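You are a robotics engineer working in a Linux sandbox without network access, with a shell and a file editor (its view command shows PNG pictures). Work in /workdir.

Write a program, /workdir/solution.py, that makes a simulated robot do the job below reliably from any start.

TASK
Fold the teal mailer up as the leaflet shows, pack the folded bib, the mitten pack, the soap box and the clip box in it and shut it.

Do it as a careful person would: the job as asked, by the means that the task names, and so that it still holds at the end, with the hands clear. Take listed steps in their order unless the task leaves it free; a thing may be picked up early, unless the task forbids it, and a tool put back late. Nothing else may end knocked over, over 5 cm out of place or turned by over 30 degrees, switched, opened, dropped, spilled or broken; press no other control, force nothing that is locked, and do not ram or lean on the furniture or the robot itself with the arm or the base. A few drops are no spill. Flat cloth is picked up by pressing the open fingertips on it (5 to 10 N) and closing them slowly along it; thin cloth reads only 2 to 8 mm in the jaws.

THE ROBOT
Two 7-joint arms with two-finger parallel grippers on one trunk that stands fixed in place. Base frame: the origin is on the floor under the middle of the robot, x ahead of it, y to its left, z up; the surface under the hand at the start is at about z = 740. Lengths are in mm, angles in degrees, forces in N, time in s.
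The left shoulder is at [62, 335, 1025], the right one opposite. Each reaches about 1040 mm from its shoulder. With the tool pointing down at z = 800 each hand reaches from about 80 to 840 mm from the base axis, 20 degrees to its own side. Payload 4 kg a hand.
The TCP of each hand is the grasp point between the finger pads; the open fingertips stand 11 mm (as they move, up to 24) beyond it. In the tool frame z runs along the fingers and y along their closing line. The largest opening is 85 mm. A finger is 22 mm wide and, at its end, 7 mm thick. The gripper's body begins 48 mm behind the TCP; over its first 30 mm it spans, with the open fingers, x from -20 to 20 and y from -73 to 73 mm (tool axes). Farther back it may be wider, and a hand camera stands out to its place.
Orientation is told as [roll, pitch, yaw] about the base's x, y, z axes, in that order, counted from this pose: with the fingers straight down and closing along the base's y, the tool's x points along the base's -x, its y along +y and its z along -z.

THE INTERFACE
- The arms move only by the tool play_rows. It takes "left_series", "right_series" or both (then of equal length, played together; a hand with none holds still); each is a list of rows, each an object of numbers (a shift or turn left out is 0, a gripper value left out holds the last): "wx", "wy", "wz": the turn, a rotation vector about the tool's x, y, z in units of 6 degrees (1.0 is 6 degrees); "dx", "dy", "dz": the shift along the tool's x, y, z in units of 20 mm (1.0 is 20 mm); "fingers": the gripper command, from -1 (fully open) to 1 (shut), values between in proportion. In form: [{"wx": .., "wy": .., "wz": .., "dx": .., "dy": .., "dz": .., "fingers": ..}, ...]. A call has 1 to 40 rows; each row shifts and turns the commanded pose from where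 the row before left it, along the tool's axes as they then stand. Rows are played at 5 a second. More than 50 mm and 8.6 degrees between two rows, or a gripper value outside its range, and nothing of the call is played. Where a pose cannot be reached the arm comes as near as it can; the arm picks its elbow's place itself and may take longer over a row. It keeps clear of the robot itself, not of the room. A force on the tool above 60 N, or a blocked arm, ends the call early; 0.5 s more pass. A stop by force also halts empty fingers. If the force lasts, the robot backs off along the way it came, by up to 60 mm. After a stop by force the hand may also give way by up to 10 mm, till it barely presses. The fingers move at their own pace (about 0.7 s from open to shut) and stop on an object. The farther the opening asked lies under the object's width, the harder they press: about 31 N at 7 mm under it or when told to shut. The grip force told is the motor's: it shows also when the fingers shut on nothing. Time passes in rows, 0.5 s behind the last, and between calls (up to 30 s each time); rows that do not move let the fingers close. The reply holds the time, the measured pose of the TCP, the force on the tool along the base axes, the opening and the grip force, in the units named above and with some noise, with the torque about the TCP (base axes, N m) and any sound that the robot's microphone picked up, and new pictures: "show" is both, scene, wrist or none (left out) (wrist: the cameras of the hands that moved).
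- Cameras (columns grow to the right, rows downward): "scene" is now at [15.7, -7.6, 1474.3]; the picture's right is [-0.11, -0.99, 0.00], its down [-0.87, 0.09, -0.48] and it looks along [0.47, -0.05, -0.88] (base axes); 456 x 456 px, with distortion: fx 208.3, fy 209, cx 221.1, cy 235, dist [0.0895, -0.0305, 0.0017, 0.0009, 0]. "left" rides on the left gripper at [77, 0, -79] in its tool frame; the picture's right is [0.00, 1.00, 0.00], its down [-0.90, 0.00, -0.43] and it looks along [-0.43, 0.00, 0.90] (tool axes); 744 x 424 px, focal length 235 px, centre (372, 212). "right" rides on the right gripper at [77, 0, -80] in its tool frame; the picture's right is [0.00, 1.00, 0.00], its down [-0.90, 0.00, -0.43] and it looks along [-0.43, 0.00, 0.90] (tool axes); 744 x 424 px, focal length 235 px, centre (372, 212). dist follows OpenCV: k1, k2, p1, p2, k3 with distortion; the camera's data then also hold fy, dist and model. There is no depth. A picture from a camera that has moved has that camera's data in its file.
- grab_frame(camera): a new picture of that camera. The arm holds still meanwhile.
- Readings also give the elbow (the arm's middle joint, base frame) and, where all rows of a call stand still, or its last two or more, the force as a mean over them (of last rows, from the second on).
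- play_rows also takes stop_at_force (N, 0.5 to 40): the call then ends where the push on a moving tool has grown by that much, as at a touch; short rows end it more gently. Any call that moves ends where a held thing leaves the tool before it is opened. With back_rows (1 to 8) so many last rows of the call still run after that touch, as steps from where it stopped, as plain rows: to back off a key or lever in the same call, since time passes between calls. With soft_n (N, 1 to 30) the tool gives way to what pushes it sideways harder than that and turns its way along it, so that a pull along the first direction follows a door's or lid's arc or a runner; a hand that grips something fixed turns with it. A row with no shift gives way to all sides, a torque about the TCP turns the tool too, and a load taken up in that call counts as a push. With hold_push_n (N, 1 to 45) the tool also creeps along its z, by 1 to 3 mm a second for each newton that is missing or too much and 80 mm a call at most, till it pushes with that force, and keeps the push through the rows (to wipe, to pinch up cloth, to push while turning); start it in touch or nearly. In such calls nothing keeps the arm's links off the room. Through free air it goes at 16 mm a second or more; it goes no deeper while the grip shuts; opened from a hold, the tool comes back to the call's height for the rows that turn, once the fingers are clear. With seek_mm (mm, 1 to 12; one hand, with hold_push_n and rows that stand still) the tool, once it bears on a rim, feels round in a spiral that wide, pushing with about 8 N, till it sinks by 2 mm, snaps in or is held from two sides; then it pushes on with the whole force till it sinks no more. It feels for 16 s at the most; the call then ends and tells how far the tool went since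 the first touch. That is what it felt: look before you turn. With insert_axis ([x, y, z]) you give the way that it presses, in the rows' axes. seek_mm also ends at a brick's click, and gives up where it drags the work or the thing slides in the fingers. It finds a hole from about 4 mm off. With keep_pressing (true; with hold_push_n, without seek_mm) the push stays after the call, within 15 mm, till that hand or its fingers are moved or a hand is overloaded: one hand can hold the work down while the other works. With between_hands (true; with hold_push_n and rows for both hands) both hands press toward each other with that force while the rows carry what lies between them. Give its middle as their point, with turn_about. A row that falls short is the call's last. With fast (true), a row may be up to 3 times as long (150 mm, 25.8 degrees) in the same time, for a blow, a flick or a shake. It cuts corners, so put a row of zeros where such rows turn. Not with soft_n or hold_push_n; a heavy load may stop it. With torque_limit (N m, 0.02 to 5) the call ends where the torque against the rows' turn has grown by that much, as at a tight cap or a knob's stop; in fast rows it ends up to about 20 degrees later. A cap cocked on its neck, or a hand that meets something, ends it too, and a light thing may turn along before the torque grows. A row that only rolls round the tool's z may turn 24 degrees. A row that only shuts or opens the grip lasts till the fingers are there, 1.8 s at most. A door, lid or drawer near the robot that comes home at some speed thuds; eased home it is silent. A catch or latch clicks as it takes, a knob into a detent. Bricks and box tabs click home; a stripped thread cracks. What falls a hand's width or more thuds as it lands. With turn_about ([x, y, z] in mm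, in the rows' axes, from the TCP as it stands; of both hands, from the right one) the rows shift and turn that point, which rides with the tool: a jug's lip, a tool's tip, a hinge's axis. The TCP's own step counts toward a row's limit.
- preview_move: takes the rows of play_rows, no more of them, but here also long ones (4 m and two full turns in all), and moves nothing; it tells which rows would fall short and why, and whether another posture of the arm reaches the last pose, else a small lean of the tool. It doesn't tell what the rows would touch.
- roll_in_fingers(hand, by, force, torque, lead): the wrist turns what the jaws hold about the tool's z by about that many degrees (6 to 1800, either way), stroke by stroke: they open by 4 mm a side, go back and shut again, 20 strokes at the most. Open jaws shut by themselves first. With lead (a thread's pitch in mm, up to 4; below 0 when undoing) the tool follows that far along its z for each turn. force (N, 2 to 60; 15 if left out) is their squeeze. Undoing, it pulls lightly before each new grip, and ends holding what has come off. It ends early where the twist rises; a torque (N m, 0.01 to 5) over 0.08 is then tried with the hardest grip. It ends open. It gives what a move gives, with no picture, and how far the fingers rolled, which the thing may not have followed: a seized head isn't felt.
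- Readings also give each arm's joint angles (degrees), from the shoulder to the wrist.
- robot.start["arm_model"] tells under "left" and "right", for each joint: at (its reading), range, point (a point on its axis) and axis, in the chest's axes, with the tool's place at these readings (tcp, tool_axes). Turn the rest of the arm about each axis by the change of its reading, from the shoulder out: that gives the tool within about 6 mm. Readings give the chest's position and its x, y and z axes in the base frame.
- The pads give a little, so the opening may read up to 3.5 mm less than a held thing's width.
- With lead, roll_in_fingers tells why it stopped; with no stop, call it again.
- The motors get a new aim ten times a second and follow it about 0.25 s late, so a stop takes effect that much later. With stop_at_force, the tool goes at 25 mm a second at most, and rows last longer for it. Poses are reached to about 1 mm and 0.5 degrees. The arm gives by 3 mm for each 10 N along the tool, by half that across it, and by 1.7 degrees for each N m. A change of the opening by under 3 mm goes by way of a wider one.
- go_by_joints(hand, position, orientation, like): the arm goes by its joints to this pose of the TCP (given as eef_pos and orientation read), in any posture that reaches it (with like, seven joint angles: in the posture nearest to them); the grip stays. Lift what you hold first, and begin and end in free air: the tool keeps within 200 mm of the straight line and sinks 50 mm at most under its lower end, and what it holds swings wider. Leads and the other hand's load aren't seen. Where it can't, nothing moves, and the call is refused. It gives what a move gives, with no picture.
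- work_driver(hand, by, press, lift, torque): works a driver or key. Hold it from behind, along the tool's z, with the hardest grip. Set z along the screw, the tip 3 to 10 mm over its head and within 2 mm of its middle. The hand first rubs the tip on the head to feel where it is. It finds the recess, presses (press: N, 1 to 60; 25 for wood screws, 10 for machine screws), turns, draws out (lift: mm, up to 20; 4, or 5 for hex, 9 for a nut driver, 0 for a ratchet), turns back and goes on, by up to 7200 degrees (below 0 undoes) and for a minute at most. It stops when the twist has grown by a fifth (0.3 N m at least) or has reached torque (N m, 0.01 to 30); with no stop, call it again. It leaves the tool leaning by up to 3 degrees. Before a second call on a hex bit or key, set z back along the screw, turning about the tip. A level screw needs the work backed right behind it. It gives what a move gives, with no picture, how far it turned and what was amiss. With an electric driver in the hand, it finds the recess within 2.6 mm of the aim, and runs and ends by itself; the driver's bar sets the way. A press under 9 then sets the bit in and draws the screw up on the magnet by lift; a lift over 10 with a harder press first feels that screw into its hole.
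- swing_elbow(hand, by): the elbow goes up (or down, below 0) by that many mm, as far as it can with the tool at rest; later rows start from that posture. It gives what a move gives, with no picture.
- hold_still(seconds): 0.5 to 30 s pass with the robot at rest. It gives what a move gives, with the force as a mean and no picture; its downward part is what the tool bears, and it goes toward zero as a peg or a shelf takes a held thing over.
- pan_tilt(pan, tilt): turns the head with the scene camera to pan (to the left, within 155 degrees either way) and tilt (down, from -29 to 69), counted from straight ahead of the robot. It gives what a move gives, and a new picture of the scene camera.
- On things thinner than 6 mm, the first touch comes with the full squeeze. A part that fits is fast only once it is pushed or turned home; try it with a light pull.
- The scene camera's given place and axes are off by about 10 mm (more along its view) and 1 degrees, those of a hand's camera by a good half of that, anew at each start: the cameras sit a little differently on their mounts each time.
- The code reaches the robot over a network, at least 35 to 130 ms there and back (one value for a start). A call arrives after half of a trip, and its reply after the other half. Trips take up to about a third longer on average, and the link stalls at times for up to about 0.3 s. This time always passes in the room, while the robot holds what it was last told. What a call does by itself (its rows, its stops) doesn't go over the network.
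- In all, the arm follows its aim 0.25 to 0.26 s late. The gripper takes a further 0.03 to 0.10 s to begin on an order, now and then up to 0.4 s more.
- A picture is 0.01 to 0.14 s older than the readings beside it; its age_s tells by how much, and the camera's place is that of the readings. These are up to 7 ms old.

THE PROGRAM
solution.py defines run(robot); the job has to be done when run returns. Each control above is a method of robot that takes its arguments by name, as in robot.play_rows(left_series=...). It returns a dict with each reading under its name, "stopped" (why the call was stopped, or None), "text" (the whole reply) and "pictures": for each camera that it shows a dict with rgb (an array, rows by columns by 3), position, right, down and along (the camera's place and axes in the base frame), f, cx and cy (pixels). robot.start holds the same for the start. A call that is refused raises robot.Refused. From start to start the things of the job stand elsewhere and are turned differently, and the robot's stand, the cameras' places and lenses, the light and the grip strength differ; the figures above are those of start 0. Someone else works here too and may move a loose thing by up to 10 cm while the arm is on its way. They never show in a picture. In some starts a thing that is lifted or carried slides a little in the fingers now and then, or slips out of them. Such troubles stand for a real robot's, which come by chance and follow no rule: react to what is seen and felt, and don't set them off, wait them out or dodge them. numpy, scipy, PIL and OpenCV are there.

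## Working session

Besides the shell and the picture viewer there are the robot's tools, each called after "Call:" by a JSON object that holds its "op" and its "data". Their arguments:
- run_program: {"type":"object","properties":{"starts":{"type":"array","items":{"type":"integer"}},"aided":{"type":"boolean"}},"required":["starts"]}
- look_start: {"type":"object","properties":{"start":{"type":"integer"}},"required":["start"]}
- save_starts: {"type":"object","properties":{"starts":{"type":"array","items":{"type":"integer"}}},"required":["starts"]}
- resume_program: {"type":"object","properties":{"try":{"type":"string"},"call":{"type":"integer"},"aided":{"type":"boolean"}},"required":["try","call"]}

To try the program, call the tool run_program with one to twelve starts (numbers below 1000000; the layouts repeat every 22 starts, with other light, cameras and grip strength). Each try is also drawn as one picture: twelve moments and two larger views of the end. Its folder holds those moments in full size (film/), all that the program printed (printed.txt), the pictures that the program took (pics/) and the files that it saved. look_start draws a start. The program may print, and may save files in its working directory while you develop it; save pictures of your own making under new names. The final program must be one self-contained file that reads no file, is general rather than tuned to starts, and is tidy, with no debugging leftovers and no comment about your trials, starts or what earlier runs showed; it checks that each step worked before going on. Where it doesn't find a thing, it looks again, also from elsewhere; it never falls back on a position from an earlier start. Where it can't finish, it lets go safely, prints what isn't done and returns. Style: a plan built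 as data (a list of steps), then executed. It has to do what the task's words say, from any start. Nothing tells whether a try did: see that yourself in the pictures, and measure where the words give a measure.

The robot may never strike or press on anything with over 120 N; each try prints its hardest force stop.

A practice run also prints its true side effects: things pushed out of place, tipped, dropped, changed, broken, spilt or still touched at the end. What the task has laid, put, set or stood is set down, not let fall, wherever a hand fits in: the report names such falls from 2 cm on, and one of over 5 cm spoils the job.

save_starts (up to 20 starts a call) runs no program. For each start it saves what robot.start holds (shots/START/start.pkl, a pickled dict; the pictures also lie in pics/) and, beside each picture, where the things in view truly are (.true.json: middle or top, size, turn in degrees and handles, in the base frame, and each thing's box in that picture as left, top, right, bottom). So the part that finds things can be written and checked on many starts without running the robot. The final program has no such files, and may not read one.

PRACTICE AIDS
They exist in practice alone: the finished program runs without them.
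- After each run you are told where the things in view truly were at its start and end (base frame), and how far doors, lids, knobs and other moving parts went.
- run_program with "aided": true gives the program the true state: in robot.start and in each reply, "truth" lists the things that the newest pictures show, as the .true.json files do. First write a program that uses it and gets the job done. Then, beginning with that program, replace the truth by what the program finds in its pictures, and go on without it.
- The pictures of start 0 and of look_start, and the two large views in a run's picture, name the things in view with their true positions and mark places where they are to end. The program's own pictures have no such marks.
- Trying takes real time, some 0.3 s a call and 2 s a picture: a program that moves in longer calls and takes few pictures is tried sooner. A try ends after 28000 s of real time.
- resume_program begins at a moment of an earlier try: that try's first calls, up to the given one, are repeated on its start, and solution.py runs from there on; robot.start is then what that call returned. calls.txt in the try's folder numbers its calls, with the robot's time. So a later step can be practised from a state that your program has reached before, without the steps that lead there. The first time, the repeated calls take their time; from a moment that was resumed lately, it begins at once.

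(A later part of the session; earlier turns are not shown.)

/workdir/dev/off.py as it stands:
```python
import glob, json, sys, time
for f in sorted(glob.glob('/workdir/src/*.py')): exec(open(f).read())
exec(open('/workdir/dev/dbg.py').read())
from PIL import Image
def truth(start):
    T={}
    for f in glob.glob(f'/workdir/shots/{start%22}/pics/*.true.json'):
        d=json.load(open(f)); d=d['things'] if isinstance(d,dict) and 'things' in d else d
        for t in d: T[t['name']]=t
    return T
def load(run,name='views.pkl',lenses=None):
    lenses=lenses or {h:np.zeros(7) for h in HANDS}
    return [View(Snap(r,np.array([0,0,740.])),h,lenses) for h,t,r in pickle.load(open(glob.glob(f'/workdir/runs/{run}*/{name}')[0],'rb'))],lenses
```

```bash
cd /workdir; sed -n 400,770p src/e_steps.py; cat src/f_plan.py
```

```text
                self.grips[hand], self.angles['front'] = tool.put(held), 90
                if self.locked and len(self.grips) == 1:
                    self.carry_home(hand)
                return
            tool.go(To(width=36), WAIT, WAIT)
            self.inspect(hand, {'front': angle})
        raise Trouble('the front wall is not to be gripped')

    def held(self, hand):
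        """Where a hand grips the front wall, in the mailer's frame."""
        grip = self.grips[hand]
        return To(seen_from(self.place, grip.tip), rotation((0, 0, 1), -self.place[2]) @ grip.turn, pace=8)

    def carry_home(self, hand):
        """Slides the mailer by its front wall to its home place, if it is far off that."""
        if (abs(self.place - self.home) > [40, 20, 8]).any():
            self.park(other(hand))
            held = self.held(hand)
            way = [Tool(self.body, hand, place).put(held) for place in np.linspace(self.place, self.home, 9)]
            self.body.go(hand, way)
            self.place, self.grips[hand] = self.home, way[-1]
            self.inspect(other(hand))

    def let_go(self, hand):
        tool = self.tool(hand)
        tool.go(To(width=36), WAIT, WAIT)
        del self.grips[hand]
        tool.rise(130)
        self.inspect(hand)

    def hand_over(self, hand):
        self.hold_front(hand, 75)
        self.let_go(other(hand))

    def raise_side(self, hand):
        """The holding hand tips the mailer up so that a finger gets under the side flap, which it pushes upright."""
        name, holder = f'{hand} outer', Tool(self.body, other(hand), self.place)
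        held = self.held(other(hand))
        along = holder.stretch(pitched(held, 25, 25)) < LONGEST_REACH
        tipping = [pitched(held, angle, angle * along) for angle in sweep(0, 25, 5)]
        for extra in (0, 8, 16):
            tool, start = self.tool(hand), push_side(6)
            tool.fly(moved(start, 40, 0, 90), self.headroom)
            holder.go(*tipping)
            tool.go(moved(start, 40, 0, 90), moved(start, 25, 0, 0)._replace(pace=20), start._replace(pace=10),
                    *map(push_side, sweep(6, 25, 5)))
            holder.go(*tipping[::-1])
            tool.go(*map(push_side, [*sweep(25, 102 + extra, 5), *sweep(102 + extra, 45, 7)]),
                    moved(push_side(45), 40, 0, 10), moved(push_side(45), 60, 0, 80))
            self.inspect(hand, {name: 44})
            if self.angles[name] > 32:
                return
        raise Trouble(f'the {hand} side wall does not come up')

    def true_back_wall(self, hand):
        """Nudges the lid from behind till the back wall stands nearly square; past square it would bar the roll."""
        turn = lean(0, 32, 180)
        for angle in (89, 92, 95, 99, 104):
            if self.angles['back'] >= 86:
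                return
            tool = self.tool(hand)
            start = moved(behind('tuck', self.angles, (70, 272), turn), 0, 35, 0)
            end = behind('tuck', {'back': angle}, (70, 276), turn)
            tool.fly(moved(start, 130, 0, 20), self.headroom)
            tool.go(moved(start, 130, 0, 20), start, end._replace(pace=8), moved(end, 0, 50, 0),
                    moved(end, 160, 50, 20))
            self.inspect(hand, {'back': 88})
        if self.angles['back'] < 84:
            raise Trouble('the back wall does not stay square')

    def roll_side(self, hand):
        """Rolls the side wall in over the ears and locks it, while the other hand sets the mailer down flat."""
        names = [f'{hand} {name}' for name in SIDE_PANELS]
        square = dict.fromkeys(['front', 'back', *names], 89.7)
        for entry in [TO_STRAIGHT_SIDE] + [TO_SPRUNG_SIDE] * 3:
            self.tool(other(hand)).press(5)
            self.true_back_wall(hand)
            tool = self.tool(hand)
            tool.fly(entry[0], self.headroom)
            tool.go(*entry, astride_side(58, 108, 50), *map(roll_down, (40, 50, 60, 70)), WAIT, WAIT)
            seated = self.seat_tabs(tool)
            views = [self.view(hand, LOOKOUTS[0])]
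            place, angles = self.card.fit(views, self.place, {**self.angles, **square, 'lid': 0}, ['lid'])
            if seated and self.card.support(views, place, angles, names[:3]).mean() > 0.65:
                self.place, self.angles = place, angles
                self.locked.update(square)
                return
            self.angles.update(zip(names, SPRUNG_SIDE))
            self.fitted(views, self.place, {})
        raise Trouble(f'the {hand} side wall does not lock')

    @staticmethod
    def seat_tabs(tool):
        """Squeezes a rolled wall, draws its tabs down into their slots and presses on its top. Tells if it sank."""
        for lift in (14, 17, 20):
            tool.go(astride_side(79, 107, 9, 3), WAIT, WAIT, WAIT, astride_side(83, 106, 10, 3), WAIT,
                    astride_side(95, 105, lift, 3), WAIT, WAIT)
            if 7.5 < tool.grip() < 12:
                tool.go(To([100, 0, lift - 9], pace=2), WAIT, WAIT, To([100, 0, lift - 3], pace=3))
                break
            tool.go(To(width=28), WAIT, WAIT)
        tool.go(To(width=30), WAIT, WAIT, To([100, 0, 85]), To(width=0), WAIT, WAIT)
        for force in (25, 32, 40):
            tool.go(To([100, 0, 74]))
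            seated = tool.touch([100, 0, 60 - force], force) and abs(tool.tip[2] - 65.5) < 2
            if seated:
                break
        tool.rise(130)
        return seated

    # ------------------------------------------------------------ the goods

    def blocked(self, to, name):
        """Whether a hand at this waypoint would touch another good or the mailer."""
        blocks = [(place, GOODS[good].length / 2, GOODS[good].width / 2, GOODS[good].height)
                  for good, place in self.goods.items() if good != name]
        if self.locked:
            blocks += [(self.place, 110, 66, 66), ((*laid(self.place, [0, 60, 0])[:2], self.place[2]), 150, 18, 240)]
        cloud = to.tip + hand_cloud(to.width) @ to.turn.T
        return any((abs(seen_from(place, cloud)) < np.add(sizes, 3)).all(1).any() for place, *sizes in blocks)

    def grasp_at(self, name, hand, jaws, tilt, bearing):
        good, place = GOODS[name], self.goods[name]
        bearing = place[2] + jaws + 180 * round((bearing - place[2] - jaws) / 180)
        span, height = good.length if jaws else good.width, max(SLOTS[name].grip_z, 3.5 + 11 * abs(sin(tilt)))
        return Grasp(hand, jaws, tilt, span,
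                     To(np.r_[place[:2], height], lean(bearing, tilt, bearing), min(85, span + 18)))

    def grasp(self, name, hands, all_jaws, leans):
        """The first of these grasps that is free and in reach, or None. No hand reaches across standing walls."""
        u, v, _ = seen_from(self.bench, [*self.goods[name][:2], 0])
        near = HANDS[int(u > 0)]
        able = [near] if self.angles and v < 220 else [near, other(near)]
        for hand, tilt, jaws, about in product([hand for hand in able if hand in hands], leans, all_jaws, (0, 180)):
            bearing = (150 if hand == 'right' else 30) + about
            grasp = self.grasp_at(name, hand, jaws, tilt, bearing)
            tip, turn, width, _ = grasp.to
            if not self.blocked(grasp.to, name) and self.body.reaches(
                    hand, [*self.lane_to(hand, tip - 80 * turn[:, 2], turn), tip], turn, width):
                return grasp
        return None

    def lane_to(self, hand, point, turn):
        """A way to a point from beside the mailer, round its lid; wider for a hand that leans toward the mailer."""
        side, (u, v, z) = 1 if hand == 'right' else -1, seen_from(self.bench, point)
        lane = LANE + 200 * max(0, side * turn[:, 2] @ rotation((0, 0, 1), self.bench[2])[:, 0])
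        return list(laid(self.bench, [(side * lane, -30, z), (side * max(lane, side * u), v, z), (u, v, z)]))

    def look_for(self, name):
        """Finds a good again that is not where it was."""
        for hand in HANDS:
            self.retire(hand)
        views = []
        for spots in (SURVEY, SURVEY_AGAIN):
            views += self.survey_views(spots)
            if self.find_goods(views, [name]):
                return
        raise Trouble(f'the {name} is not to be found')

    def retire(self, hand):
        """Brings a hand back beside the mailer, if it is out behind it."""
        tip, turn = self.body.pose(hand)
        if self.tool(hand, self.bench).tip[1] > 40:
            self.body.go(hand, map(To, self.lane_to(hand, [*tip[:2], max(tip[2], 80)], turn)[::-1]))

    def holds(self, grasp):
        return abs(self.body.width(grasp.hand) - grasp.span) < 6

    def pick(self, name, hands, all_jaws, leans):
        """Lifts a good and brings it beside the mailer. Gives the grasp, or None if no such grasp is to be had."""
        slack = 0
        for _ in range(8):
            grasp = self.grasp(name, hands, all_jaws, leans)
            if grasp is None:
                return None
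            self.park(other(grasp.hand))
            self.retire(grasp.hand)
            tool, (tip, turn, _, _) = Tool(self.body, grasp.hand), grasp.to
            lane = self.lane_to(grasp.hand, tip - 80 * turn[:, 2], turn)
            tool.fly(To(lane[0], turn, 85), 150 if abs(self.tool(grasp.hand).tip[0]) > 200 else self.headroom)
            tool.go(*map(To, lane))
            known = self.goods[name]
            place, score = find_good([self.view(grasp.hand)], name, known, (125, 125))
            there = score > SEEN / 2 and agree(place, known)
            if not there and score < SEEN:
                self.look_for(name)
                continue
            self.goods[name] = place
            if not there:
                continue
            grasp = self.grasp_at(name, *grasp[:3], np.degrees(np.arctan2(turn[1, 0], turn[0, 0])))
            tool.go(moved(grasp.to, *-30 * turn[:, 2])._replace(width=min(85, grasp.to.width + slack)))
            if tool.go(To(grasp.to.tip, pace=5), stop_at_force=6):
                slack += 8
            else:
                tool.grip(grasp.span)
            self.carrier = grasp.hand
            tool.go(To(tool.tip - 45 * turn[:, 2], pace=10))
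            if self.holds(grasp):
                tool.go(*(To(point, pace=20) for point in self.lane_to(grasp.hand, tool.tip, turn)[1::-1]))
            if self.holds(grasp):
                return grasp
            self.carrier = None
        raise Trouble(f'the {name} is not to be picked up')

    def set_down(self, tool, tip):
        tool.go(To(tip, pace=5), WAIT, stop_at_force=4)
        tool.go(To(width=min(85, tool.width + 9)), WAIT, WAIT, WAIT, To(tool.tip + [0, 0, 25], pace=8))
        self.carrier = None

    def free_spot(self, hand, name):
        """The best spot for setting a good aside on this hand's side of the mailer, or None."""
        side = 1 if hand == 'right' else -1
        free = np.minimum(self.room, distance_to(~self.bare))
        for good, place in self.goods.items():
            if good != name:
                free = np.minimum(free, np.linalg.norm(TABLE_GRID[..., :2] - place[:2], axis=-1) - 55)
        points = seen_from(self.home, TABLE_GRID)
        away = np.linalg.norm(points - [side * 340, 70, 0], axis=-1)
        stretch = np.linalg.norm(TABLE_GRID + self.body.stretch(hand, To(np.zeros(3), upright(0))), axis=-1)
        usable = (free > 40) & (away < 300) & (side * points[..., 0] > 170) & (stretch > 320) & (stretch < 670)
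        return TABLE_GRID[usable][np.argmax((np.minimum(free, 62) - 0.04 * away)[usable])] if usable.any() else None

    def set_aside(self, name):
        """Puts a good down at a free spot, turned so that it is easy to pack from there."""
        spots = {hand: spot for hand in HANDS if (spot := self.free_spot(hand, name)) is not None}
        grasp = self.pick(name, spots, (0, 90), (0, 12, -12, 24, -24, 36, -36))
        if grasp is None:
            raise Trouble(f'the {name} is out of reach, or there is no room to set it aside')
        tool, spot = Tool(self.body, grasp.hand), spots[grasp.hand]
        bearing = 90 if grasp.jaws != SLOTS[name].jaws else 180 * (grasp.hand == 'right')
        if not self.body.reaches(grasp.hand, [spot + [0, 0, 50], spot], lean(bearing, grasp.lean, bearing), grasp.span):
            bearing += 180
        tool.go(*self.body.glide(grasp.hand, spot + [0, 0, 50], lean(bearing, grasp.lean, bearing)))
        if self.holds(grasp):
            self.set_down(tool, spot + [0, 0, grasp.to.tip[2]])
            self.goods[name] = np.r_[spot[:2], bearing - grasp.jaws]
        else:
            self.carrier = None
            self.look_for(name)

    def in_mailer(self, hand, name):
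        """Looks into the mailer for a good; gives its place in the mailer's frame, or None."""
        view = self.view(hand, OVERHEAD)
        self.fitted([view], self.place, {})
        place, score = find_good([view], name, self.place, (95, 60), CARD)
        if score < SEEN:
            return None
        self.goods[name] = place
        return np.r_[seen_from(self.place, [*place[:2], 0])[:2], place[2] - self.place[2]]

    def pack(self, name):
        slot = SLOTS[name]
        for _ in range(5):
            grasp = self.pick(name, HANDS, [slot.jaws], slot.leans)
            if grasp is None:
                self.set_aside(name)
                continue
            hand, tool = grasp.hand, Tool(self.body, grasp.hand)
            beside = Tool(self.body, hand, self.place).put(To([*seen_from(self.place, tool.tip)[:2], 100],
                                                              lean(270, grasp.lean, 270)))
            tool.go(*self.body.glide(hand, beside.tip, beside.turn))
            if self.holds(grasp):
                if not self.fitted([self.view(hand)], self.place, {}):
                    self.inspect(other(hand))
                    self.park(other(hand))
                tool = Tool(self.body, hand, self.place)
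                tool.go(To([slot.spot[0], min(slot.spot[1], 0), 90], lean(270, grasp.lean, 270), pace=35),
                        To([*slot.spot, 84]), WAIT, To([*slot.spot, 52], pace=16))
            if self.holds(grasp):
                self.set_down(tool, [*slot.spot, CARD + grasp.to.tip[2] + slot.gap])
                tool.go(To([slot.spot[0], -10, 110]))
            self.carrier = None
            place = self.in_mailer(hand, name)
            if place is not None:
                break
            self.look_for(name)
        else:
            raise Trouble(f'the {name} does not get into the mailer')
        if slot.spot != slot.place:
            place = self.push_out(name, place)
        if place is None or (abs(corners(name, place)[:, :2] - [0, 4]) > [91, 56]).any():
            raise Trouble(f'the {name} does not lie right in the mailer')
        for hand in HANDS:
            self.park(hand)

    def push_out(self, name, place):
        """Pushes a good out to its side of the mailer, which the other hand holds down. Gives its new place."""
        goal = SLOTS[name].place[0]
        side, hand = np.sign(goal), HANDS[goal > 0]
        self.park(hand)
        self.pin(other(hand), ON_SIDE_WALL, 10)
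        for _ in range(3):
            tool, v = Tool(self.body, hand, self.place), np.clip(place[1], -20, 12)
            start = beside_good(side * (min(side * corners(name, place)[:, 0]) - 17), v)
            end = beside_good(goal - side * (GOODS[name].width / 2 + 11), v)
            tool.fly(moved(start, 0, -30, 0), self.headroom)
            tool.go(moved(start, 0, 0, 70)._replace(pace=30))
            if not tool.go(start, stop_at_force=5):
                tool.go(end, WAIT, WAIT, moved(end, -6 * side, 0, 0))
            tool.go(To([tool.tip[0], -10, 90]))
            place = self.in_mailer(hand, name)
            if place is None or (goal - place[0]) * side < 2.5:
                break
        self.unpin(other(hand))
        return place

    # ------------------------------------------------------------ shutting

    def bend_tuck(self):
        """Tips the tuck flap over by its edge. It is bent no further than it needs, as its spring holds the lid."""
        for _ in range(3):
            tool = self.tool('right')
            edge = To(on_card('tuck', self.angles, [38, 298, CARD / 2]), upright(292), 40)
            tool.fly(moved(edge, 60, -20, 50), self.headroom)
            tool.go(moved(edge, 0, 0, 12))
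            if tool.touch(moved(edge, 0, 0, -10).tip, 5):
                edge = To(tool.tip, pace=4)
                tool.press(9, WAIT, WAIT, moved(edge, 0, -26, 0))
                tool.go(moved(edge, 0, -30, -16)._replace(pace=3), WAIT, WAIT, *map(press_tuck, sweep(45, 122, 6)),
                        *(press_tuck(angle)._replace(pace=30) for angle in sweep(122, 50, 6)))
            self.inspect('right', {'tuck': 59})
            if self.angles['tuck'] > 40:
                return
        raise Trouble('the tuck flap does not bend')

    def make_room_to_shut(self):
        self.home = self.facing_if_need_be(self.home, SHUTTING_POSES)
        self.carry_home('left')

    def shut_lid(self):
        """Leads the lid down with the tuck flap held in, presses it home, and presses the front wall against it."""
        for _ in range(3):
            self.pin('left', ON_SIDE_WALL._replace(tip=ON_SIDE_WALL.tip * [1, 0, 1], width=85), 20)
            self.inspect('right', {'tuck': 62})
            tool, first = self.tool('right'), min(self.angles['lid'], 58)
            start, halfway = moved(leading_lid(first), 0, 5, 5), max(first, 50)
            tool.fly(start._replace(turn=upright(180)), self.headroom)
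            tool.go(moved(start, 0, 0, 50)._replace(pace=30))
            jammed = tool.go(start, *map(leading_lid, sweep(first, halfway, 5)),
                             *(pinching_lid(halfway, tuck) for tuck in sweep(40, 118, 10)),
                             *(pinching_lid(angle, 118) for angle in sweep(halfway, 72, 4)), on_lid(72, 48, 15),
                             *(on_lid(angle, 85, 15) for angle in sweep(72, 86, 4)), stop_at_force=15)
            if not jammed and tool.touch(moved(on_lid(90, 85, 15), 0, 0, -20).tip, 10):
                tool.go(on_lid(91, 85, 15), on_lid(91, 39, 15), WAIT, WAIT, WAIT, on_lid(91, 85, 15))
            tool.go(To(tool.tip + [0, 0, 12], width=85, pace=2), To(tool.tip + [0, 0, 30], pace=6))
            tool.rise(200)
            self.unpin('left')
            self.inspect('right', {'lid': 90}, FROM_BEHIND)
            if self.angles['lid'] > 86:
                return
        raise Trouble('the lid stands ajar')

    # ------------------------------------------------------------ ending

    def clear_hands(self):
        """Sets down what is carried, lets go of the mailer and takes both hands up and away."""
        if self.carrier:
            tool = Tool(self.body, self.carrier)
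            self.set_down(tool, [*tool.tip[:2], 6])
        for hand in HANDS:
            self.tool(hand).go(To(width=max(36, self.body.width(hand))), WAIT, WAIT)
        for hand in HANDS:
            self.tool(hand).rise(200)
            self.park(hand)


# ---------------------------------------------------------------- the plan

PLAN = [
    ('find the mailer and the goods', Job.survey),
    ('set aside goods that lie in the way', Job.clear_way),
    ('slide the blank to the table edge', Job.slide_blank),
    ('calibrate the hand cameras', Job.calibrate),
    ('crease the front and back walls', Job.crease_walls),
    ('stand the back and front walls up', Job.stand_walls),
    ('fold the left back ear in', Job.bend, 'left', 'back ear'),
    ('fold the left front ear in', Job.bend, 'left', 'front ear'),
    ('pass the front wall to the left hand', Job.hand_over, 'left'),
    ('fold the right back ear in', Job.bend, 'right', 'back ear'),
    ('fold the right front ear in', Job.bend, 'right', 'front ear'),
    ('raise the right side wall', Job.raise_side, 'right'),
    ('pass the front wall to the right hand', Job.hand_over, 'right'),
    ('raise the left side wall', Job.raise_side, 'left'),
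    ('roll the left side wall in', Job.roll_side, 'left'),
    ('pass the front wall to the left hand', Job.hand_over, 'left'),
    ('roll the right side wall in', Job.roll_side, 'right'),
    ('let go of the front wall', Job.let_go, 'left'),
    *((f'pack the {name}', Job.pack, name) for name in SLOTS),
    ('hold the front wall', Job.hold_front, 'right', 55),
    ('fold the left wing in', Job.bend, 'left', 'wing'),
    ('let go of the front wall', Job.let_go, 'right'),
    ('hold the front wall', Job.hold_front, 'left', 60),
    ('fold the right wing in', Job.bend, 'right', 'wing'),
    ('bend the tuck flap', Job.bend_tuck),
    ('slide the mailer to where the lid is in easy reach', Job.make_room_to_shut),
    ('let go of the front wall', Job.let_go, 'left'),
    ('shut the lid', Job.shut_lid),
]


def run(robot):
    job = Job(robot)
    for index, (what, step, *arguments) in enumerate(PLAN):
        try:
            step(job, *arguments)
        except (Trouble, ValueError) as trouble:
            print(f'Could not {what}: {trouble}.')
            print('Not done:', '; '.join(entry[0] for entry in PLAN[index:]))
            break
    else:
        print('The mailer is folded, packed and shut.')
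    try:
        job.clear_hands()
    except Trouble as trouble:
        print(f'Could not take the hands clear: {trouble}.')
```

```bash
cd /workdir; cat src/a_model.py src/d_paths.py; cat dev/replay.py dev/sub.py
```

```text
"""Folds a roll-end mailer, packs four things into it and shuts it.

Lengths are in mm and angles in degrees. The table frame has u to the robot's right, v ahead of it and z up
from the table top. A place is (u, v, angle) in that frame. The mailer's own frame lies in the middle of its
base, with v toward the lid. Moves on the mailer are written for the right hand and mirrored for the left.
"""
import re
from collections import namedtuple
from itertools import product

import cv2
import numpy as np
from scipy.ndimage import gaussian_filter, map_coordinates, minimum_filter
from scipy.optimize import least_squares, minimize
from scipy.spatial.transform import Rotation


class Trouble(Exception):
    """A step has not come out as it should."""


# ---------------------------------------------------------------- geometry

def rotation(axis, angle):
    x, y, z = np.asarray(axis, float) / np.linalg.norm(axis)
    cross = np.array([[0, -z, y], [z, 0, -x], [-y, x, 0]])
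    return np.eye(3) + sin(angle) * cross + (1 - cos(angle)) * cross @ cross


def sin(angle):
    return np.sin(np.radians(angle))


def cos(angle):
    return np.cos(np.radians(angle))


def wrap(angle, period=360):
    return (angle + period / 2) % period - period / 2


def ramp(x, xs, ys):
    return float(np.interp(x, xs, ys))


def sweep(first, last, step):
    return np.linspace(first, last, int(np.ceil(abs(last - first) / step)) + 1)


def laid(place, points):
    """Points of a thing's own frame, in the table frame."""
    return np.asarray(points, float) @ rotation((0, 0, 1), place[2]).T + [place[0], place[1], 0]


def seen_from(place, points):
    """Points of the table frame, in a thing's own frame."""
    return (np.asarray(points, float) - [place[0], place[1], 0]) @ rotation((0, 0, 1), place[2])


def grid(us, vs, z):
    return np.stack(np.broadcast_arrays(us[None, :], vs[:, None], float(z)), -1)


# ---------------------------------------------------------------- the mailer and the goods

CARD = 2.7
Panel = namedtuple('Panel', 'parent hinge axis outline')


def blank_panels():
    """The panels of the flat blank, parents first; outlines run counter-clockwise."""
    def whole(half):
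        return half + [(-u, v) for u, v in half[::-1]]

    panels = {
        'base': (None, (0, 0), (1, 0), whole([(103.5, -60.5), (103.5, 60.5)])),
        'front': ('base', (0, -60.5), (-1, 0), whole([(100.7, -123), (100.7, -60.5)])),
        'back': ('base', (0, 60.5), (1, 0), whole([(100.7, 60.5), (100.7, 124)])),
        'lid': ('back', (0, 124), (1, 0), whole([(92.4, 124), (92.4, 241.3)])),
        'tuck': ('lid', (0, 241.3), (1, 0), whole([(87.3, 241.3), (87.3, 276), (85.6, 284.4), (80.9, 291.6),
                                                   (73.7, 296.3), (65.3, 298)])),
    }
    for side, sign in (('right', 1), ('left', -1)):
        for name, parent, outline in (
                ('front ear', 'front', [(100.7, -121), (131.5, -119), (156.1, -105.5), (156.1, -67.5),
                                        (152.5, -63.5), (100.7, -63.5)]),
                ('back ear', 'back', [(100.7, 63.5), (152.5, 63.5), (156.1, 67.5), (156.1, 106.3),
                                      (131.5, 119.7), (100.7, 122)]),
                ('outer', 'base', [(103.5, -61.7), (166.7, -61.7), (166.7, 61.7), (103.5, 61.7)]),
                ('top', side + ' outer', [(166.7, -57.3), (173.7, -57.3), (173.7, 57.3), (166.7, 57.3)]),
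                ('inner', side + ' top', [(173.7, -57), (233.8, -54.3), (233.8, 54.3), (173.7, 57)]),
                ('wing', 'lid', [(92.4, 127), (100, 127.5), (110, 132), (120, 139), (130, 149.5), (138, 161),
                                 (145.8, 177), (145.8, 215.5), (92.4, 234)])):
            panels[f'{side} {name}'] = (parent, (sign * outline[0][0], 0), (0, -sign),
                                        [(sign * u, v) for u, v in outline[::sign]])
    return {name: Panel(parent, np.r_[hinge, CARD / 2], np.r_[axis, 0], np.array(outline, float))
            for name, (parent, hinge, axis, outline) in panels.items()}


PANELS = blank_panels()


def folded(angles):
    """Turn and shift that take each panel from the flat blank to where these crease angles put it."""
    poses = {}
    for name, panel in PANELS.items():
        turn, shift = poses.get(panel.parent, (np.eye(3), np.zeros(3)))
        bend = rotation(panel.axis, angles.get(name, 0))
        poses[name] = (turn @ bend, shift + turn @ (panel.hinge - bend @ panel.hinge))
    return poses


def on_card(name, angles, point):
    """Where a point of the flat blank lies once it is folded."""
    turn, shift = folded(angles)[name]
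    return turn @ np.asarray(point, float) + shift


# Colours are log(red / green) and log(blue / green) under white light.
Good = namedtuple('Good', 'length width height colour banded')
GOODS = {
    'folded bib': Good(76, 44, 17, (0.14, -0.57), True),
    'mitten pack': Good(70, 42, 17, (0.3, 0.09), True),
    'soap box': Good(64, 40, 18, (0.0, 0.0), False),
    'clip box': Good(66, 36, 17, (-0.21, 0.21), False),
}
BAND_COLOUR = (0.22, -0.35)


# ---------------------------------------------------------------- hand paths on the mailer

BACK_CREASE, FRONT_CREASE = np.array([[0, 60.5, CARD / 2], [0, -60.5, CARD / 2]])
ON_SIDE_FLAP = To(np.array([203, 0, CARD]), upright(0), 85)
ON_SIDE_WALL = To(np.array([107, -12, 64.6]), lean(0, 30, 0), 40)


def moved(to, *shift):
    return to._replace(tip=np.add(to.tip, shift))


def camera_at(u, v, z, bearing, tilt=0):
    """The open hand with its camera at this point."""
    turn = upright(bearing) @ rotation((0, 1, 0), tilt)
    return To(np.array([u, v, z]) - turn @ [77, 0, -90], turn, 85)


def pitched(to, base, wall):
    """A waypoint on the front wall, carried along as the base and that wall are tipped back by these angles."""
    crease = BACK_CREASE + rotation((-1, 0, 0), base) @ (FRONT_CREASE - BACK_CREASE)
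    turn = rotation((-1, 0, 0), wall)
    return To(crease + turn @ (to.tip - FRONT_CREASE), turn @ to.turn, pace=8)


def behind(name, angles, spot, turn):
    """The shut fingertips bearing on the outer face of a panel, at a spot of the flat blank."""
    normal = folded(angles)[name][0][:, 2]
    corner = 11 * abs(turn[:, 0] @ normal) + 7 * abs(turn[:, 1] @ normal)
    return To(on_card(name, angles, [*spot, 0]) - normal * corner, turn, 0)


def on_back_wall(tilt):
    """Open fingertips on the flat back wall, with the hand leant back from the base that is to rise."""
    return To(np.array([92, 98, CARD]), lean(90, tilt, 90), 85)


def under_front_edge(angle, depth=16, width=50):
    """Open jaws whose lower finger is a ramp under the front edge, raised about the back crease."""
    turn = lean(-90, 30, 180)
    edge = BACK_CREASE + rotation((-1, 0, 0), angle) @ [80, -183.5, 0]
    return To(edge + turn[:, 2] * depth + np.array([0, cos(30), sin(30)]) * (width / 2 - 1), turn, width, 12)


def on_front_wall(base, wall):
    """Jaws on the front wall, with base and wall at these angles from the table."""
    crease = BACK_CREASE + rotation((-1, 0, 0), base) @ [80, -121, 0]
    return To(crease + rotation((-1, 0, 0), wall) @ [0, -40, 0], lean(-90, 90 - wall, 180))


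OFF_FRONT_WALL = moved(on_front_wall(0, 62), 0, -70 * cos(62), 70 * sin(62))


def astride_front_wall(angle, u, width):
    """Upright jaws astride the front wall, the outer pad bearing on its edge."""
    edge = on_card('front', {'front': angle}, [u, -123, 0])
    return To(edge + [0, width / 2, -26], upright(0), width, 8)


def push_back_wall(angle, angles):
    """The finger takes the lid by its far edge and slides down toward the wall; past 143 it only presses down."""
    turn = lean(ramp(angle, [40, 70], [-8, 0]), ramp(angle, [110, 135], [45, 30]), 90)
    if angle < 90:
        edge = on_card('tuck', {'back': angle}, [45, 298, 0])
        return To(edge + [-14, ramp(angle - angles['back'], [0, 8], [32, 14]), -24], turn, 0)
    to = behind('tuck', {'back': min(angle, 143)}, (35, ramp(angle, [105, 135], [272, 110])), turn)
    return to if angle <= 143 else moved(to, 0, (143 - angle) / 6, 143 - angle)._replace(pace=3)


def push_back_ear(angle, angles):
    stages = [-15, 40, 80, 120, 150]
    turn = lean(ramp(angle, stages, [12, -10, -35, -60, -75]), ramp(angle, stages, [52, 52, 44, 33, 31]),
                ramp(angle, stages, [195, 205, 215, 225, 230]))
    return behind('right back ear', {'back': angles['back'], 'right back ear': angle},
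                  (143, ramp(angle, [50, 120], [82.5, 98.5])), turn)


def push_front_ear(angle, angles):
    return behind('right front ear', {'front': angles['front'], 'right front ear': angle}, (143, -98.5),
                  upright(ramp(angle, [60, 160], [200, 250])))


def push_side(angle, angles=None):
    spot = (ramp(angle, [8, 30], [224, 213.5]), ramp(angle, [22, 45], [-40, -28]))
    return behind('right outer', {'right outer': angle}, spot, lean(0, ramp(angle, [20, 80], [50, 25]), 180))


def astride_side(inner, outer, z, pace=6, tilt=0):
    """Open jaws astride the side wall, with the faces of their pads at these u; then leant out about the outer tip."""
    width = outer - inner
    return To(np.array([outer - width / 2 * cos(tilt), 0, z + width / 2 * sin(tilt)]), lean(0, tilt, 270), width, pace)


def roll_down(angle):
    """The inner finger keeps on the inner wall as that swings down from level."""
    return astride_side(96.5 - 52 * cos(angle) - CARD / 2 * sin(angle), 106,
                        64 - 52 * sin(angle) + CARD / 2 * cos(angle))


# The way in to a side wall that is still straight, and to one that has been rolled but has sprung open.
TO_STRAIGHT_SIDE = [astride_side(*stop) for stop in (
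    (230, 280, 75, 30), (170, 220, 75, 30), (130, 180, 100, 30), (90, 140, 105), (65, 115, 90), (58, 108, 70))]
TO_SPRUNG_SIDE = [astride_side(*stop, tilt=25) for stop in (
    (90, 175, 110, 30), (90, 175, 35, 12), (50, 135, 40), (23, 108, 50), (58, 108, 50))]


def beside_good(u, v):
    return To(np.array([u, v, CARD + 6]), lean(270, 15, 270), 0, 5)


def push_wing(angle, angles):
    """The lid gives way a little, first forward and then backward, as the wing is pushed round."""
    stages = [-15, 60, 110, 160]
    turn = lean(ramp(angle, stages, [25, 10, -35, -75]), ramp(angle, stages, [35, 35, 32, 30]),
                ramp(angle, stages, [200, 205, 205, 215]))
    giving = {'back': ramp(angle, [-10, 10, 90, 130], [90, 92, 92, 88]), 'right wing': angle,
              'lid': ramp(angle, [-10, 15, 60, 90, 150], [0, 9, 8, 3, -7])}
    return behind('right wing', giving, (ramp(angle, [60, 120], [136.4, 132.4]), 182), turn)


def press_tuck(angle):
    """The fingertips press on the tuck flap's edge, and on its face once it hangs down."""
    giving = {'back': ramp(angle, [90, 140], [89, 86]), 'lid': ramp(angle, [40, 90, 150], [3, 0, -4]), 'tuck': angle}
    if angle <= 90:
        tip = on_card('tuck', giving, [38, 298, CARD / 2]) + [0, 0, CARD / 2 * sin(angle)]
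    else:
        tip = on_card('tuck', giving, [38, ramp(angle, [90, 120], [278, 284]), 0]) + [0, -20, 0]
    return To(tip, upright(292), 40, 5)


def on_lid(angle, width, tilt):
    """Jaws astride the tuck crease, leant toward the front, with the rear fingertip on the lid."""
    rear = on_card('lid', {'back': 90, 'lid': angle}, [35, ramp(angle, [25, 50], [222, 206.3]), CARD / 2])
    return To(rear - np.array([0, cos(tilt), sin(tilt)]) * width / 2, lean(270, tilt, 180), width, 5)


def leading_lid(angle):
    return on_lid(angle, 85, ramp(angle, [0, 30], [0, -20]))


def pinching_lid(angle, tuck):
    """The fingertips keep their spots on the lid and on the tuck flap, equally far from the crease."""
    return on_lid(angle, 70 * cos(tuck / 2) + CARD * sin(tuck / 2), angle + tuck / 2 - 90)


# How a crease is bent past its mark, so that it springs back to it. The hand comes in by the `entry` offsets, follows
# the path from `first` to `over` degrees, stays some seconds, goes back to `leave` and off by `exit`.
Bend = namedtuple('Bend', 'path first entry over seconds leave exit rest least')
BENDS = {
    'back': Bend(push_back_wall, 90, [(170, -70, 90), (120, 0, 20)], 160, 60, 80, (170, -10, 30), 91, 84),
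    'back ear': Bend(push_back_ear, -40, [(70, 18, 90), (40, 18, 5), (0, 18, 0)], 163, 15, 85, (20, -20, 90), 95, 82),
    'front ear': Bend(push_front_ear, -24, [(0, 0, 90)], 152, 15, 75, (10, 0, 90), 89, 82),
    'wing': Bend(push_wing, -25, [(70, 12, 80), (40, 12, 5), (0, 12, 0)], 160, 15, 75, (50, -10, 60), 95, 86),
}


exec(open('/workdir/dev/off.py').read())
def loadv(run, n):
    d=pickle.load(open(glob.glob(f'/workdir/runs/{run}*/v{n:03d}.pkl')[0],'rb'))
    job=Job.__new__(Job); job.card=Card(); job.place=d['place']; job.angles=d['angles']; job.locked=d['locked']; job.lenses=d['lenses']; job.goods=d['goods']
    v=View(Snap(d['reading'],d['origin']),d['hand'],d['lenses'])
    T={t['name']:t for t in d['reading'].get('truth',[])}
    true={ab(k[12:]):t['now'] for k,t in T.items() if 'now' in t}
    return job,v,T,true
def show(job,true): return ' '.join(f"{short(n)}={job.angles.get(n,0):.0f}"+(f"/{true[n]:.0f}" if n in true else '') for n in PANELS if (n in job.angles and n not in job.locked) or (n in true and abs(true[n]-job.angles.get(n,0))>4))
def overlay(job,v,name,angles=None,place=None,scale=2):
    im=np.clip(v.rgb*190,0,255).astype(np.uint8); im[v.hidden]=im[v.hidden]*0.7
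    im=cv2.resize(im,None,fx=scale,fy=scale,interpolation=cv2.INTER_CUBIC)
    _,px,n=job.card.borders(v,job.place if place is None else place,angles or job.angles)
    d=job.card._drop(v,px,n,np.array([-0.7,0,0.7])).max(1)
    for p,dd in zip(px,d): cv2.circle(im,tuple(np.round((p+0.5)*scale-0.5).astype(int)),1,(255,255,0) if dd>0.04 else (255,0,0),-1)
    Image.fromarray(im).save(name)
def sub(f,a,b,n=1):
    s=open(f).read(); assert s.count(a)>=1,(f,a); open(f,'w').write(s.replace(a,b) if n==0 else s.replace(a,b,n))
def between(f,a,b,new):
    s=open(f).read(); i=s.index(a); j=s.index(b,i+1); open(f,'w').write(s[:i]+new+s[j:])
A,B,V,D,E,F=['/workdir/src/'+n+'.py' for n in 'a_model b_hands c_vision d_paths e_steps f_plan'.split()]
```

```bash
cd /workdir; cat src/b_hands.py; cat dev/off.py; nproc; df -h /workdir | tail -1
```

```text
# ---------------------------------------------------------------- the arms

HANDS = ('left', 'right')
TOOL_AT_REST = np.diag([-1.0, 1.0, -1.0])
TABLE_AXES = rotation((0, 0, 1), -90)
MIRROR = np.diag([-1.0, 1.0, 1.0])
WRIST = 309
SHORTEST_REACH, LONGEST_REACH = 258, 712
LARGEST_BEND = 114

# A waypoint: the middle between the fingertips, the tool's axes, the opening, and mm to a row. None keeps a value.
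To = namedtuple('To', 'tip turn width pace', defaults=(None, None, None, 30))
WAIT = To()


def other(hand):
    return HANDS[hand == 'left']


def finger_reach(width):
    """How far the fingertips stand beyond the TCP at this opening."""
    return np.sqrt(57.5 ** 2 - (37 - (85.4 - width) / 2) ** 2) - 33


def lean(toward, tilt, camera):
    """Tool axes: fingers down with the camera toward one bearing, then the hand leant toward another."""
    x = np.array([cos(camera), sin(camera), 0])
    upright = np.column_stack([x, np.cross([0, 0, -1], x), [0, 0, -1]])
    return rotation((-sin(toward), cos(toward), 0), tilt) @ upright


def upright(camera):
    return lean(0, 0, camera)


class Arm:
    """Kinematics of one arm, used to pick its postures."""
    EASY = np.array([10, 45, -30, 80, 20, 70, 0.0])

    def __init__(self, model, chest):
        self.at, self.range = np.array(model['at']), np.array(model['range'])
        self.points, self.axes = np.array(model['point']) + chest, np.array(model['axis'])
        self.shoulder, self.tcp = self.points[1], np.array(model['tcp']) + chest
        self.turn = Rotation.from_matrix(np.array(model['tool_axes']).T).as_matrix()

    def _miss(self, joints, position, turn):
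        """The tool's error at these joint angles, and its Jacobian."""
        bend, shift, points, axes = np.eye(3), np.zeros(3), [], []
        for point, axis, angle in zip(self.points, self.axes, joints - self.at):
            points.append(bend @ point + shift)
            axes.append(bend @ axis)
            step = rotation(axis, angle)
            bend, shift = bend @ step, shift + bend @ (point - step @ point)
        tcp = bend @ self.tcp + shift
        error = np.r_[(position - tcp) / 300, Rotation.from_matrix(turn @ (bend @ self.turn).T).as_rotvec()]
        return error, np.vstack([np.cross(axes, tcp - np.array(points)).T / 300, np.array(axes).T])

    def posture(self, position, turn):
        """Joint angles for a pose, and how awkward they are (over 100: the pose is out of reach)."""
        found = []
        for roll in (0, -120, 120):
            joints = np.r_[self.EASY[:6], roll]
            for _ in range(60):
                error, jacobian = self._miss(joints, position, turn)
                if abs(error).max() < 1e-4:
                    break
                step = jacobian.T @ np.linalg.solve(jacobian @ jacobian.T + 1e-3 * np.eye(6), error)
                step *= min(1, 0.3 / max(abs(step).max(), 1e-9))
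                joints = np.clip(joints + np.degrees(step), *self.range.T)
            cost = 1e4 * np.linalg.norm(error) + max(0, abs(joints[6]) - 160) + 0.05 * abs(joints[2] + 30)
            found.append((joints, cost))
        return min(found, key=lambda pair: pair[1])


class Body:
    """The robot, told and read in the table frame."""

    def __init__(self, robot):
        self.robot, self.reading = robot, robot.start
        self.origin = np.array([0, 0, 740.0])
        chest = np.array(self.reading['chest position'])
        self.arms = {hand: Arm(self.reading['arm_model'][hand], chest) for hand in HANDS}
        self.aim = {hand: self.measured(hand) for hand in HANDS}
        self.opening = {hand: 85.0 for hand in HANDS}

    def call(self, control, **arguments):
        try:
            self.reading = {**self.reading, 'stopped': None, **getattr(self.robot, control)(**arguments)}
        except self.robot.Refused as refusal:
            raise Trouble(f'{control} was refused: {refusal}') from None
        return self.reading

    def measured(self, hand):
        """The TCP's position and the tool's axes in the base frame."""
        turn = Rotation.from_euler('xyz', self.reading[hand + '_orientation'], degrees=True).as_matrix()
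        return np.array(self.reading[hand + '_eef_pos'], float), turn @ TOOL_AT_REST

    def width(self, hand):
        return max(0.0, self.reading[hand + '_width'])

    def force(self, hand):
        return np.array(self.reading[hand + '_wrist_force']) @ TABLE_AXES

    def pose(self, hand):
        """The fingertips' middle and the tool's axes."""
        position, turn = self.measured(hand)
        tip = position + turn[:, 2] * finger_reach(self.width(hand))
        return (tip - self.origin) @ TABLE_AXES, TABLE_AXES.T @ turn

    def _tcp(self, tip, turn, width):
        turn = TABLE_AXES @ turn
        return self.origin + TABLE_AXES @ tip - turn[:, 2] * finger_reach(width), turn

    def _stations(self, hand, way):
        """One TCP pose and opening for each row along the waypoints."""
        position, turn = self.aim[hand]
        width = self.opening[hand]
        tip = (position + turn[:, 2] * finger_reach(width) - self.origin) @ TABLE_AXES
        turn, stations = TABLE_AXES.T @ turn, []
        for to in way:
            shift = np.zeros(3) if to.tip is None else np.asarray(to.tip, float) - tip
            swing = np.zeros(3) if to.turn is None else Rotation.from_matrix(turn.T @ to.turn).as_rotvec()
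            spread = 0 if to.width is None else to.width - width
            count = int(np.ceil(max(1, np.linalg.norm(shift) / to.pace - 1e-6,
                                    np.degrees(np.linalg.norm(swing)) / 8, abs(spread) / 25)))
            for _ in range(count):
                tip, width = tip + shift / count, width + spread / count
                turn = turn @ Rotation.from_rotvec(swing / count).as_matrix()
                stations.append((*self._tcp(tip, turn, width), width))
        return stations

    def _rows(self, hand, stations):
        (position, turn), width, rows = self.aim[hand], self.opening[hand], []
        for next_position, next_turn, next_width in stations:
            shift = (next_position - position) @ turn / 20
            swing = Rotation.from_matrix(turn.T @ next_turn).as_rotvec(degrees=True) / 6
            rows.append(dict(zip(('dx', 'dy', 'dz', 'wx', 'wy', 'wz'), map(float, np.r_[shift, swing]))))
            if abs(next_width - width) > 1e-6:
                rows[-1]['fingers'] = float(np.clip(1 - 2 * next_width / 85, -1, 1))
            position, turn, width = next_position, next_turn, next_width
        return rows

    def go(self, hand, way, **options):
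        """Moves a hand along waypoints. Tells whether a stop_at_force ended the move."""
        stations = self._stations(hand, way)
        while stations:
            batch = stations[:40]
            reply = self.call('play_rows', **{hand + '_series': self._rows(hand, batch)}, **options)
            last_row = re.search(r'(?:stopped in|as far as the arm can:) row (\d+)', reply['text'])
            done = min(int(last_row.group(1)), len(batch)) if last_row else len(batch)
            self.aim[hand], self.opening[hand] = batch[done - 1][:2], batch[done - 1][2]
            if last_row and reply['stopped']:
                position, turn = self.measured(hand)
                done = np.argmin([np.linalg.norm(p - position) + 150 * np.linalg.norm(t - turn)
                                  for p, t, _ in batch[:done]])
            stations = stations[done:]
            if reply['stopped'] or 'hold_push_n' in options:
                self.aim[hand] = self.measured(hand)
            if reply['stopped'] and 'as much as was asked' in reply['text']:
                return True
            if reply['stopped'] and 'left the tool' not in reply['text']:
                raise Trouble(f'the {hand} hand was stopped: {reply["stopped"]}')
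            if 'out of reach' in reply['text']:
                miss = np.linalg.norm(self.measured(hand)[0] - self.aim[hand][0])
                self.aim[hand] = self.measured(hand)
                if miss > 25:
                    raise Trouble(f'the {hand} hand cannot reach where it should go')
        if np.linalg.norm(self.measured(hand)[0] - self.aim[hand][0]) > 2 + np.linalg.norm(self.force(hand)) / 1.2:
            self.dwell(0.5)
            self.aim[hand] = self.measured(hand)
        return False

    def posture(self, hand, tip, turn, width):
        return self.arms[hand].posture(*self._tcp(np.asarray(tip, float), turn, width))

    def stretch(self, hand, to):
        """The way from the shoulder to the wrist, with the hand at a waypoint."""
        position, turn = self._tcp(np.asarray(to.tip, float), to.turn, to.width or 0)
        return (position - WRIST * turn[:, 2] - self.arms[hand].shoulder) @ TABLE_AXES

    def drawn_in(self, hand, tip, turn):
        """The nearest point at the same height that the fingertips reach with ease."""
        *level, height = self.stretch(hand, To(tip, turn, self.opening[hand]))
        for reach in LONGEST_REACH - np.arange(0, 161, 20):
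            share = np.sqrt(max(0, reach ** 2 - height ** 2)) / np.linalg.norm(level)
            point = tip - max(0, 1 - share) * np.r_[level, 0]
            if abs(self.posture(hand, point, turn, self.opening[hand])[0][5]) < LARGEST_BEND:
                break
        return point

    def reaches(self, hand, tips, turn, width):
        """Whether the hand can go through these points with its axes kept, and some play to spare."""
        rolls = []
        for tip in tips[::-1]:
            if np.linalg.norm(self.stretch(hand, To(tip, turn, width))) > LONGEST_REACH:
                return False
            joints, cost = self.posture(hand, tip, turn, width)
            rolls.append(joints[6])
            if cost > 10 or np.ptp(rolls) > 120:
                return False
        return True

    def glide(self, hand, tip, turn):
        """Waypoints of a straight move that rolls the wrist the way round that its range allows."""
        (start, axes), arm = self.pose(hand), self.arms[hand]
        roll = self.posture(hand, tip, turn, self.opening[hand])[0][6] - self.reading[hand + '_joint angles'][6]
        roll *= arm.axes[6] @ arm.turn[:, 2]
        swing = Rotation.from_matrix(axes.T @ turn @ rotation((0, 0, 1), -roll)).as_rotvec()
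        return [To(start + share * (tip - start),
                   axes @ Rotation.from_rotvec(share * swing).as_matrix() @ rotation((0, 0, 1), share * roll), pace=20)
                for share in (0.25, 0.5, 0.75, 1)]

    def jump(self, hand, tip, turn):
        """Goes through free air by the joints, into the posture that suits the pose."""
        joints, _ = self.posture(hand, tip, turn, self.opening[hand])
        position, turn = self._tcp(np.asarray(tip, float), turn, self.opening[hand])
        orientation = Rotation.from_matrix(turn @ TOOL_AT_REST).as_euler('xyz', degrees=True)
        self.call('go_by_joints', hand=hand, position=position.tolist(), orientation=orientation.tolist(),
                  like=joints.tolist())
        self.aim[hand] = self.measured(hand)
        if self.reading['stopped']:
            raise Trouble(f'the {hand} hand was stopped: {self.reading["stopped"]}')

    def dwell(self, seconds):
        for _ in range(int(np.ceil(seconds / 30))):
            self.call('hold_still', seconds=seconds / np.ceil(seconds / 30))


class Tool:
    """One hand at work in the frame of a thing, mirrored or not."""

    def __init__(self, body, hand, place=(0, 0, 0), mirrored=False):
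        self.body, self.hand, self.place = body, hand, np.array(place, float)
        self.flip = MIRROR if mirrored else np.eye(3)
        self.axes = rotation((0, 0, 1), place[2]) @ self.flip
        self.unflip = np.diag([1.0, -1.0 if mirrored else 1.0, 1.0])

    def put(self, to):
        """A waypoint in the table frame."""
        return to._replace(tip=None if to.tip is None else laid(self.place, self.flip @ np.asarray(to.tip, float)),
                           turn=None if to.turn is None else self.axes @ to.turn @ self.unflip)

    @property
    def tip(self):
        return self.flip @ seen_from(self.place, self.body.pose(self.hand)[0])

    @property
    def width(self):
        return self.body.width(self.hand)

    @property
    def force(self):
        return self.body.force(self.hand) @ self.axes

    def go(self, *way, **options):
        return self.body.go(self.hand, [self.put(to) for to in way], **options)

    def stretch(self, to):
        return np.linalg.norm(self.body.stretch(self.hand, self.put(to)))

    def drift(self, tip):
        """Goes straight through free air to a point, or as near to it as is in reach."""
        tip = self.body.drawn_in(self.hand, self.put(To(tip)).tip, self.body.pose(self.hand)[1])
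        self.body.go(self.hand, [To(tip)])

    def rise(self, height):
        if self.tip[2] < height - 2:
            self.drift([*self.tip[:2], height])

    def above(self, to, height):
        """The point over a waypoint, or the nearest in reach, and the waypoint's axes; in the table frame."""
        tip, turn, _, _ = self.put(to._replace(tip=[*to.tip[:2], max(height, to.tip[2])]))
        return self.body.drawn_in(self.hand, tip, turn), turn

    def fly(self, to, height):
        """Rises to a safe height and crosses to above a waypoint, taking on its axes and opening."""
        self.rise(height)
        if to.width is not None and abs(to.width - self.body.opening[self.hand]) > 1:
            self.go(To(width=to.width))
        self.body.jump(self.hand, *self.above(to, height))

    def touch(self, tip, force):
        """Creeps toward a point till the push has grown by this force; tells whether it has."""
        return self.go(To(tip, pace=2), stop_at_force=force)

    def press(self, force, *way, keep=False):
        """Presses straight down with this force, while it moves along the waypoints."""
        down = self.body.pose(self.hand)[1].T @ [0, 0, -1.0]
        self.go(*(way or [WAIT] * 6), hold_push_n=force, insert_axis=down.tolist(), keep_pressing=keep)

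    def grip(self, width=0):
        """Shuts the fingers on a thing of about this width; gives the width that they find."""
        self.go(To(width=width))
        self.body.call('play_rows', **{self.hand + '_series': [{'fingers': 1.0}, {'dx': 0.0}, {'dx': 0.0}]})
        return self.width


import glob, json, sys, time
for f in sorted(glob.glob('/workdir/src/*.py')): exec(open(f).read())
exec(open('/workdir/dev/dbg.py').read())
from PIL import Image
def truth(start):
    T={}
    for f in glob.glob(f'/workdir/shots/{start%22}/pics/*.true.json'):
        d=json.load(open(f)); d=d['things'] if isinstance(d,dict) and 'things' in d else d
        for t in d: T[t['name']]=t
    return T
def load(run,name='views.pkl',lenses=None):
    lenses=lenses or {h:np.zeros(7) for h in HANDS}
    return [View(Snap(r,np.array([0,0,740.])),h,lenses) for h,t,r in pickle.load(open(glob.glob(f'/workdir/runs/{run}*/{name}')[0],'rb'))],lenses
2
/dev/vda        252G  4.1G   78G   6% /
```

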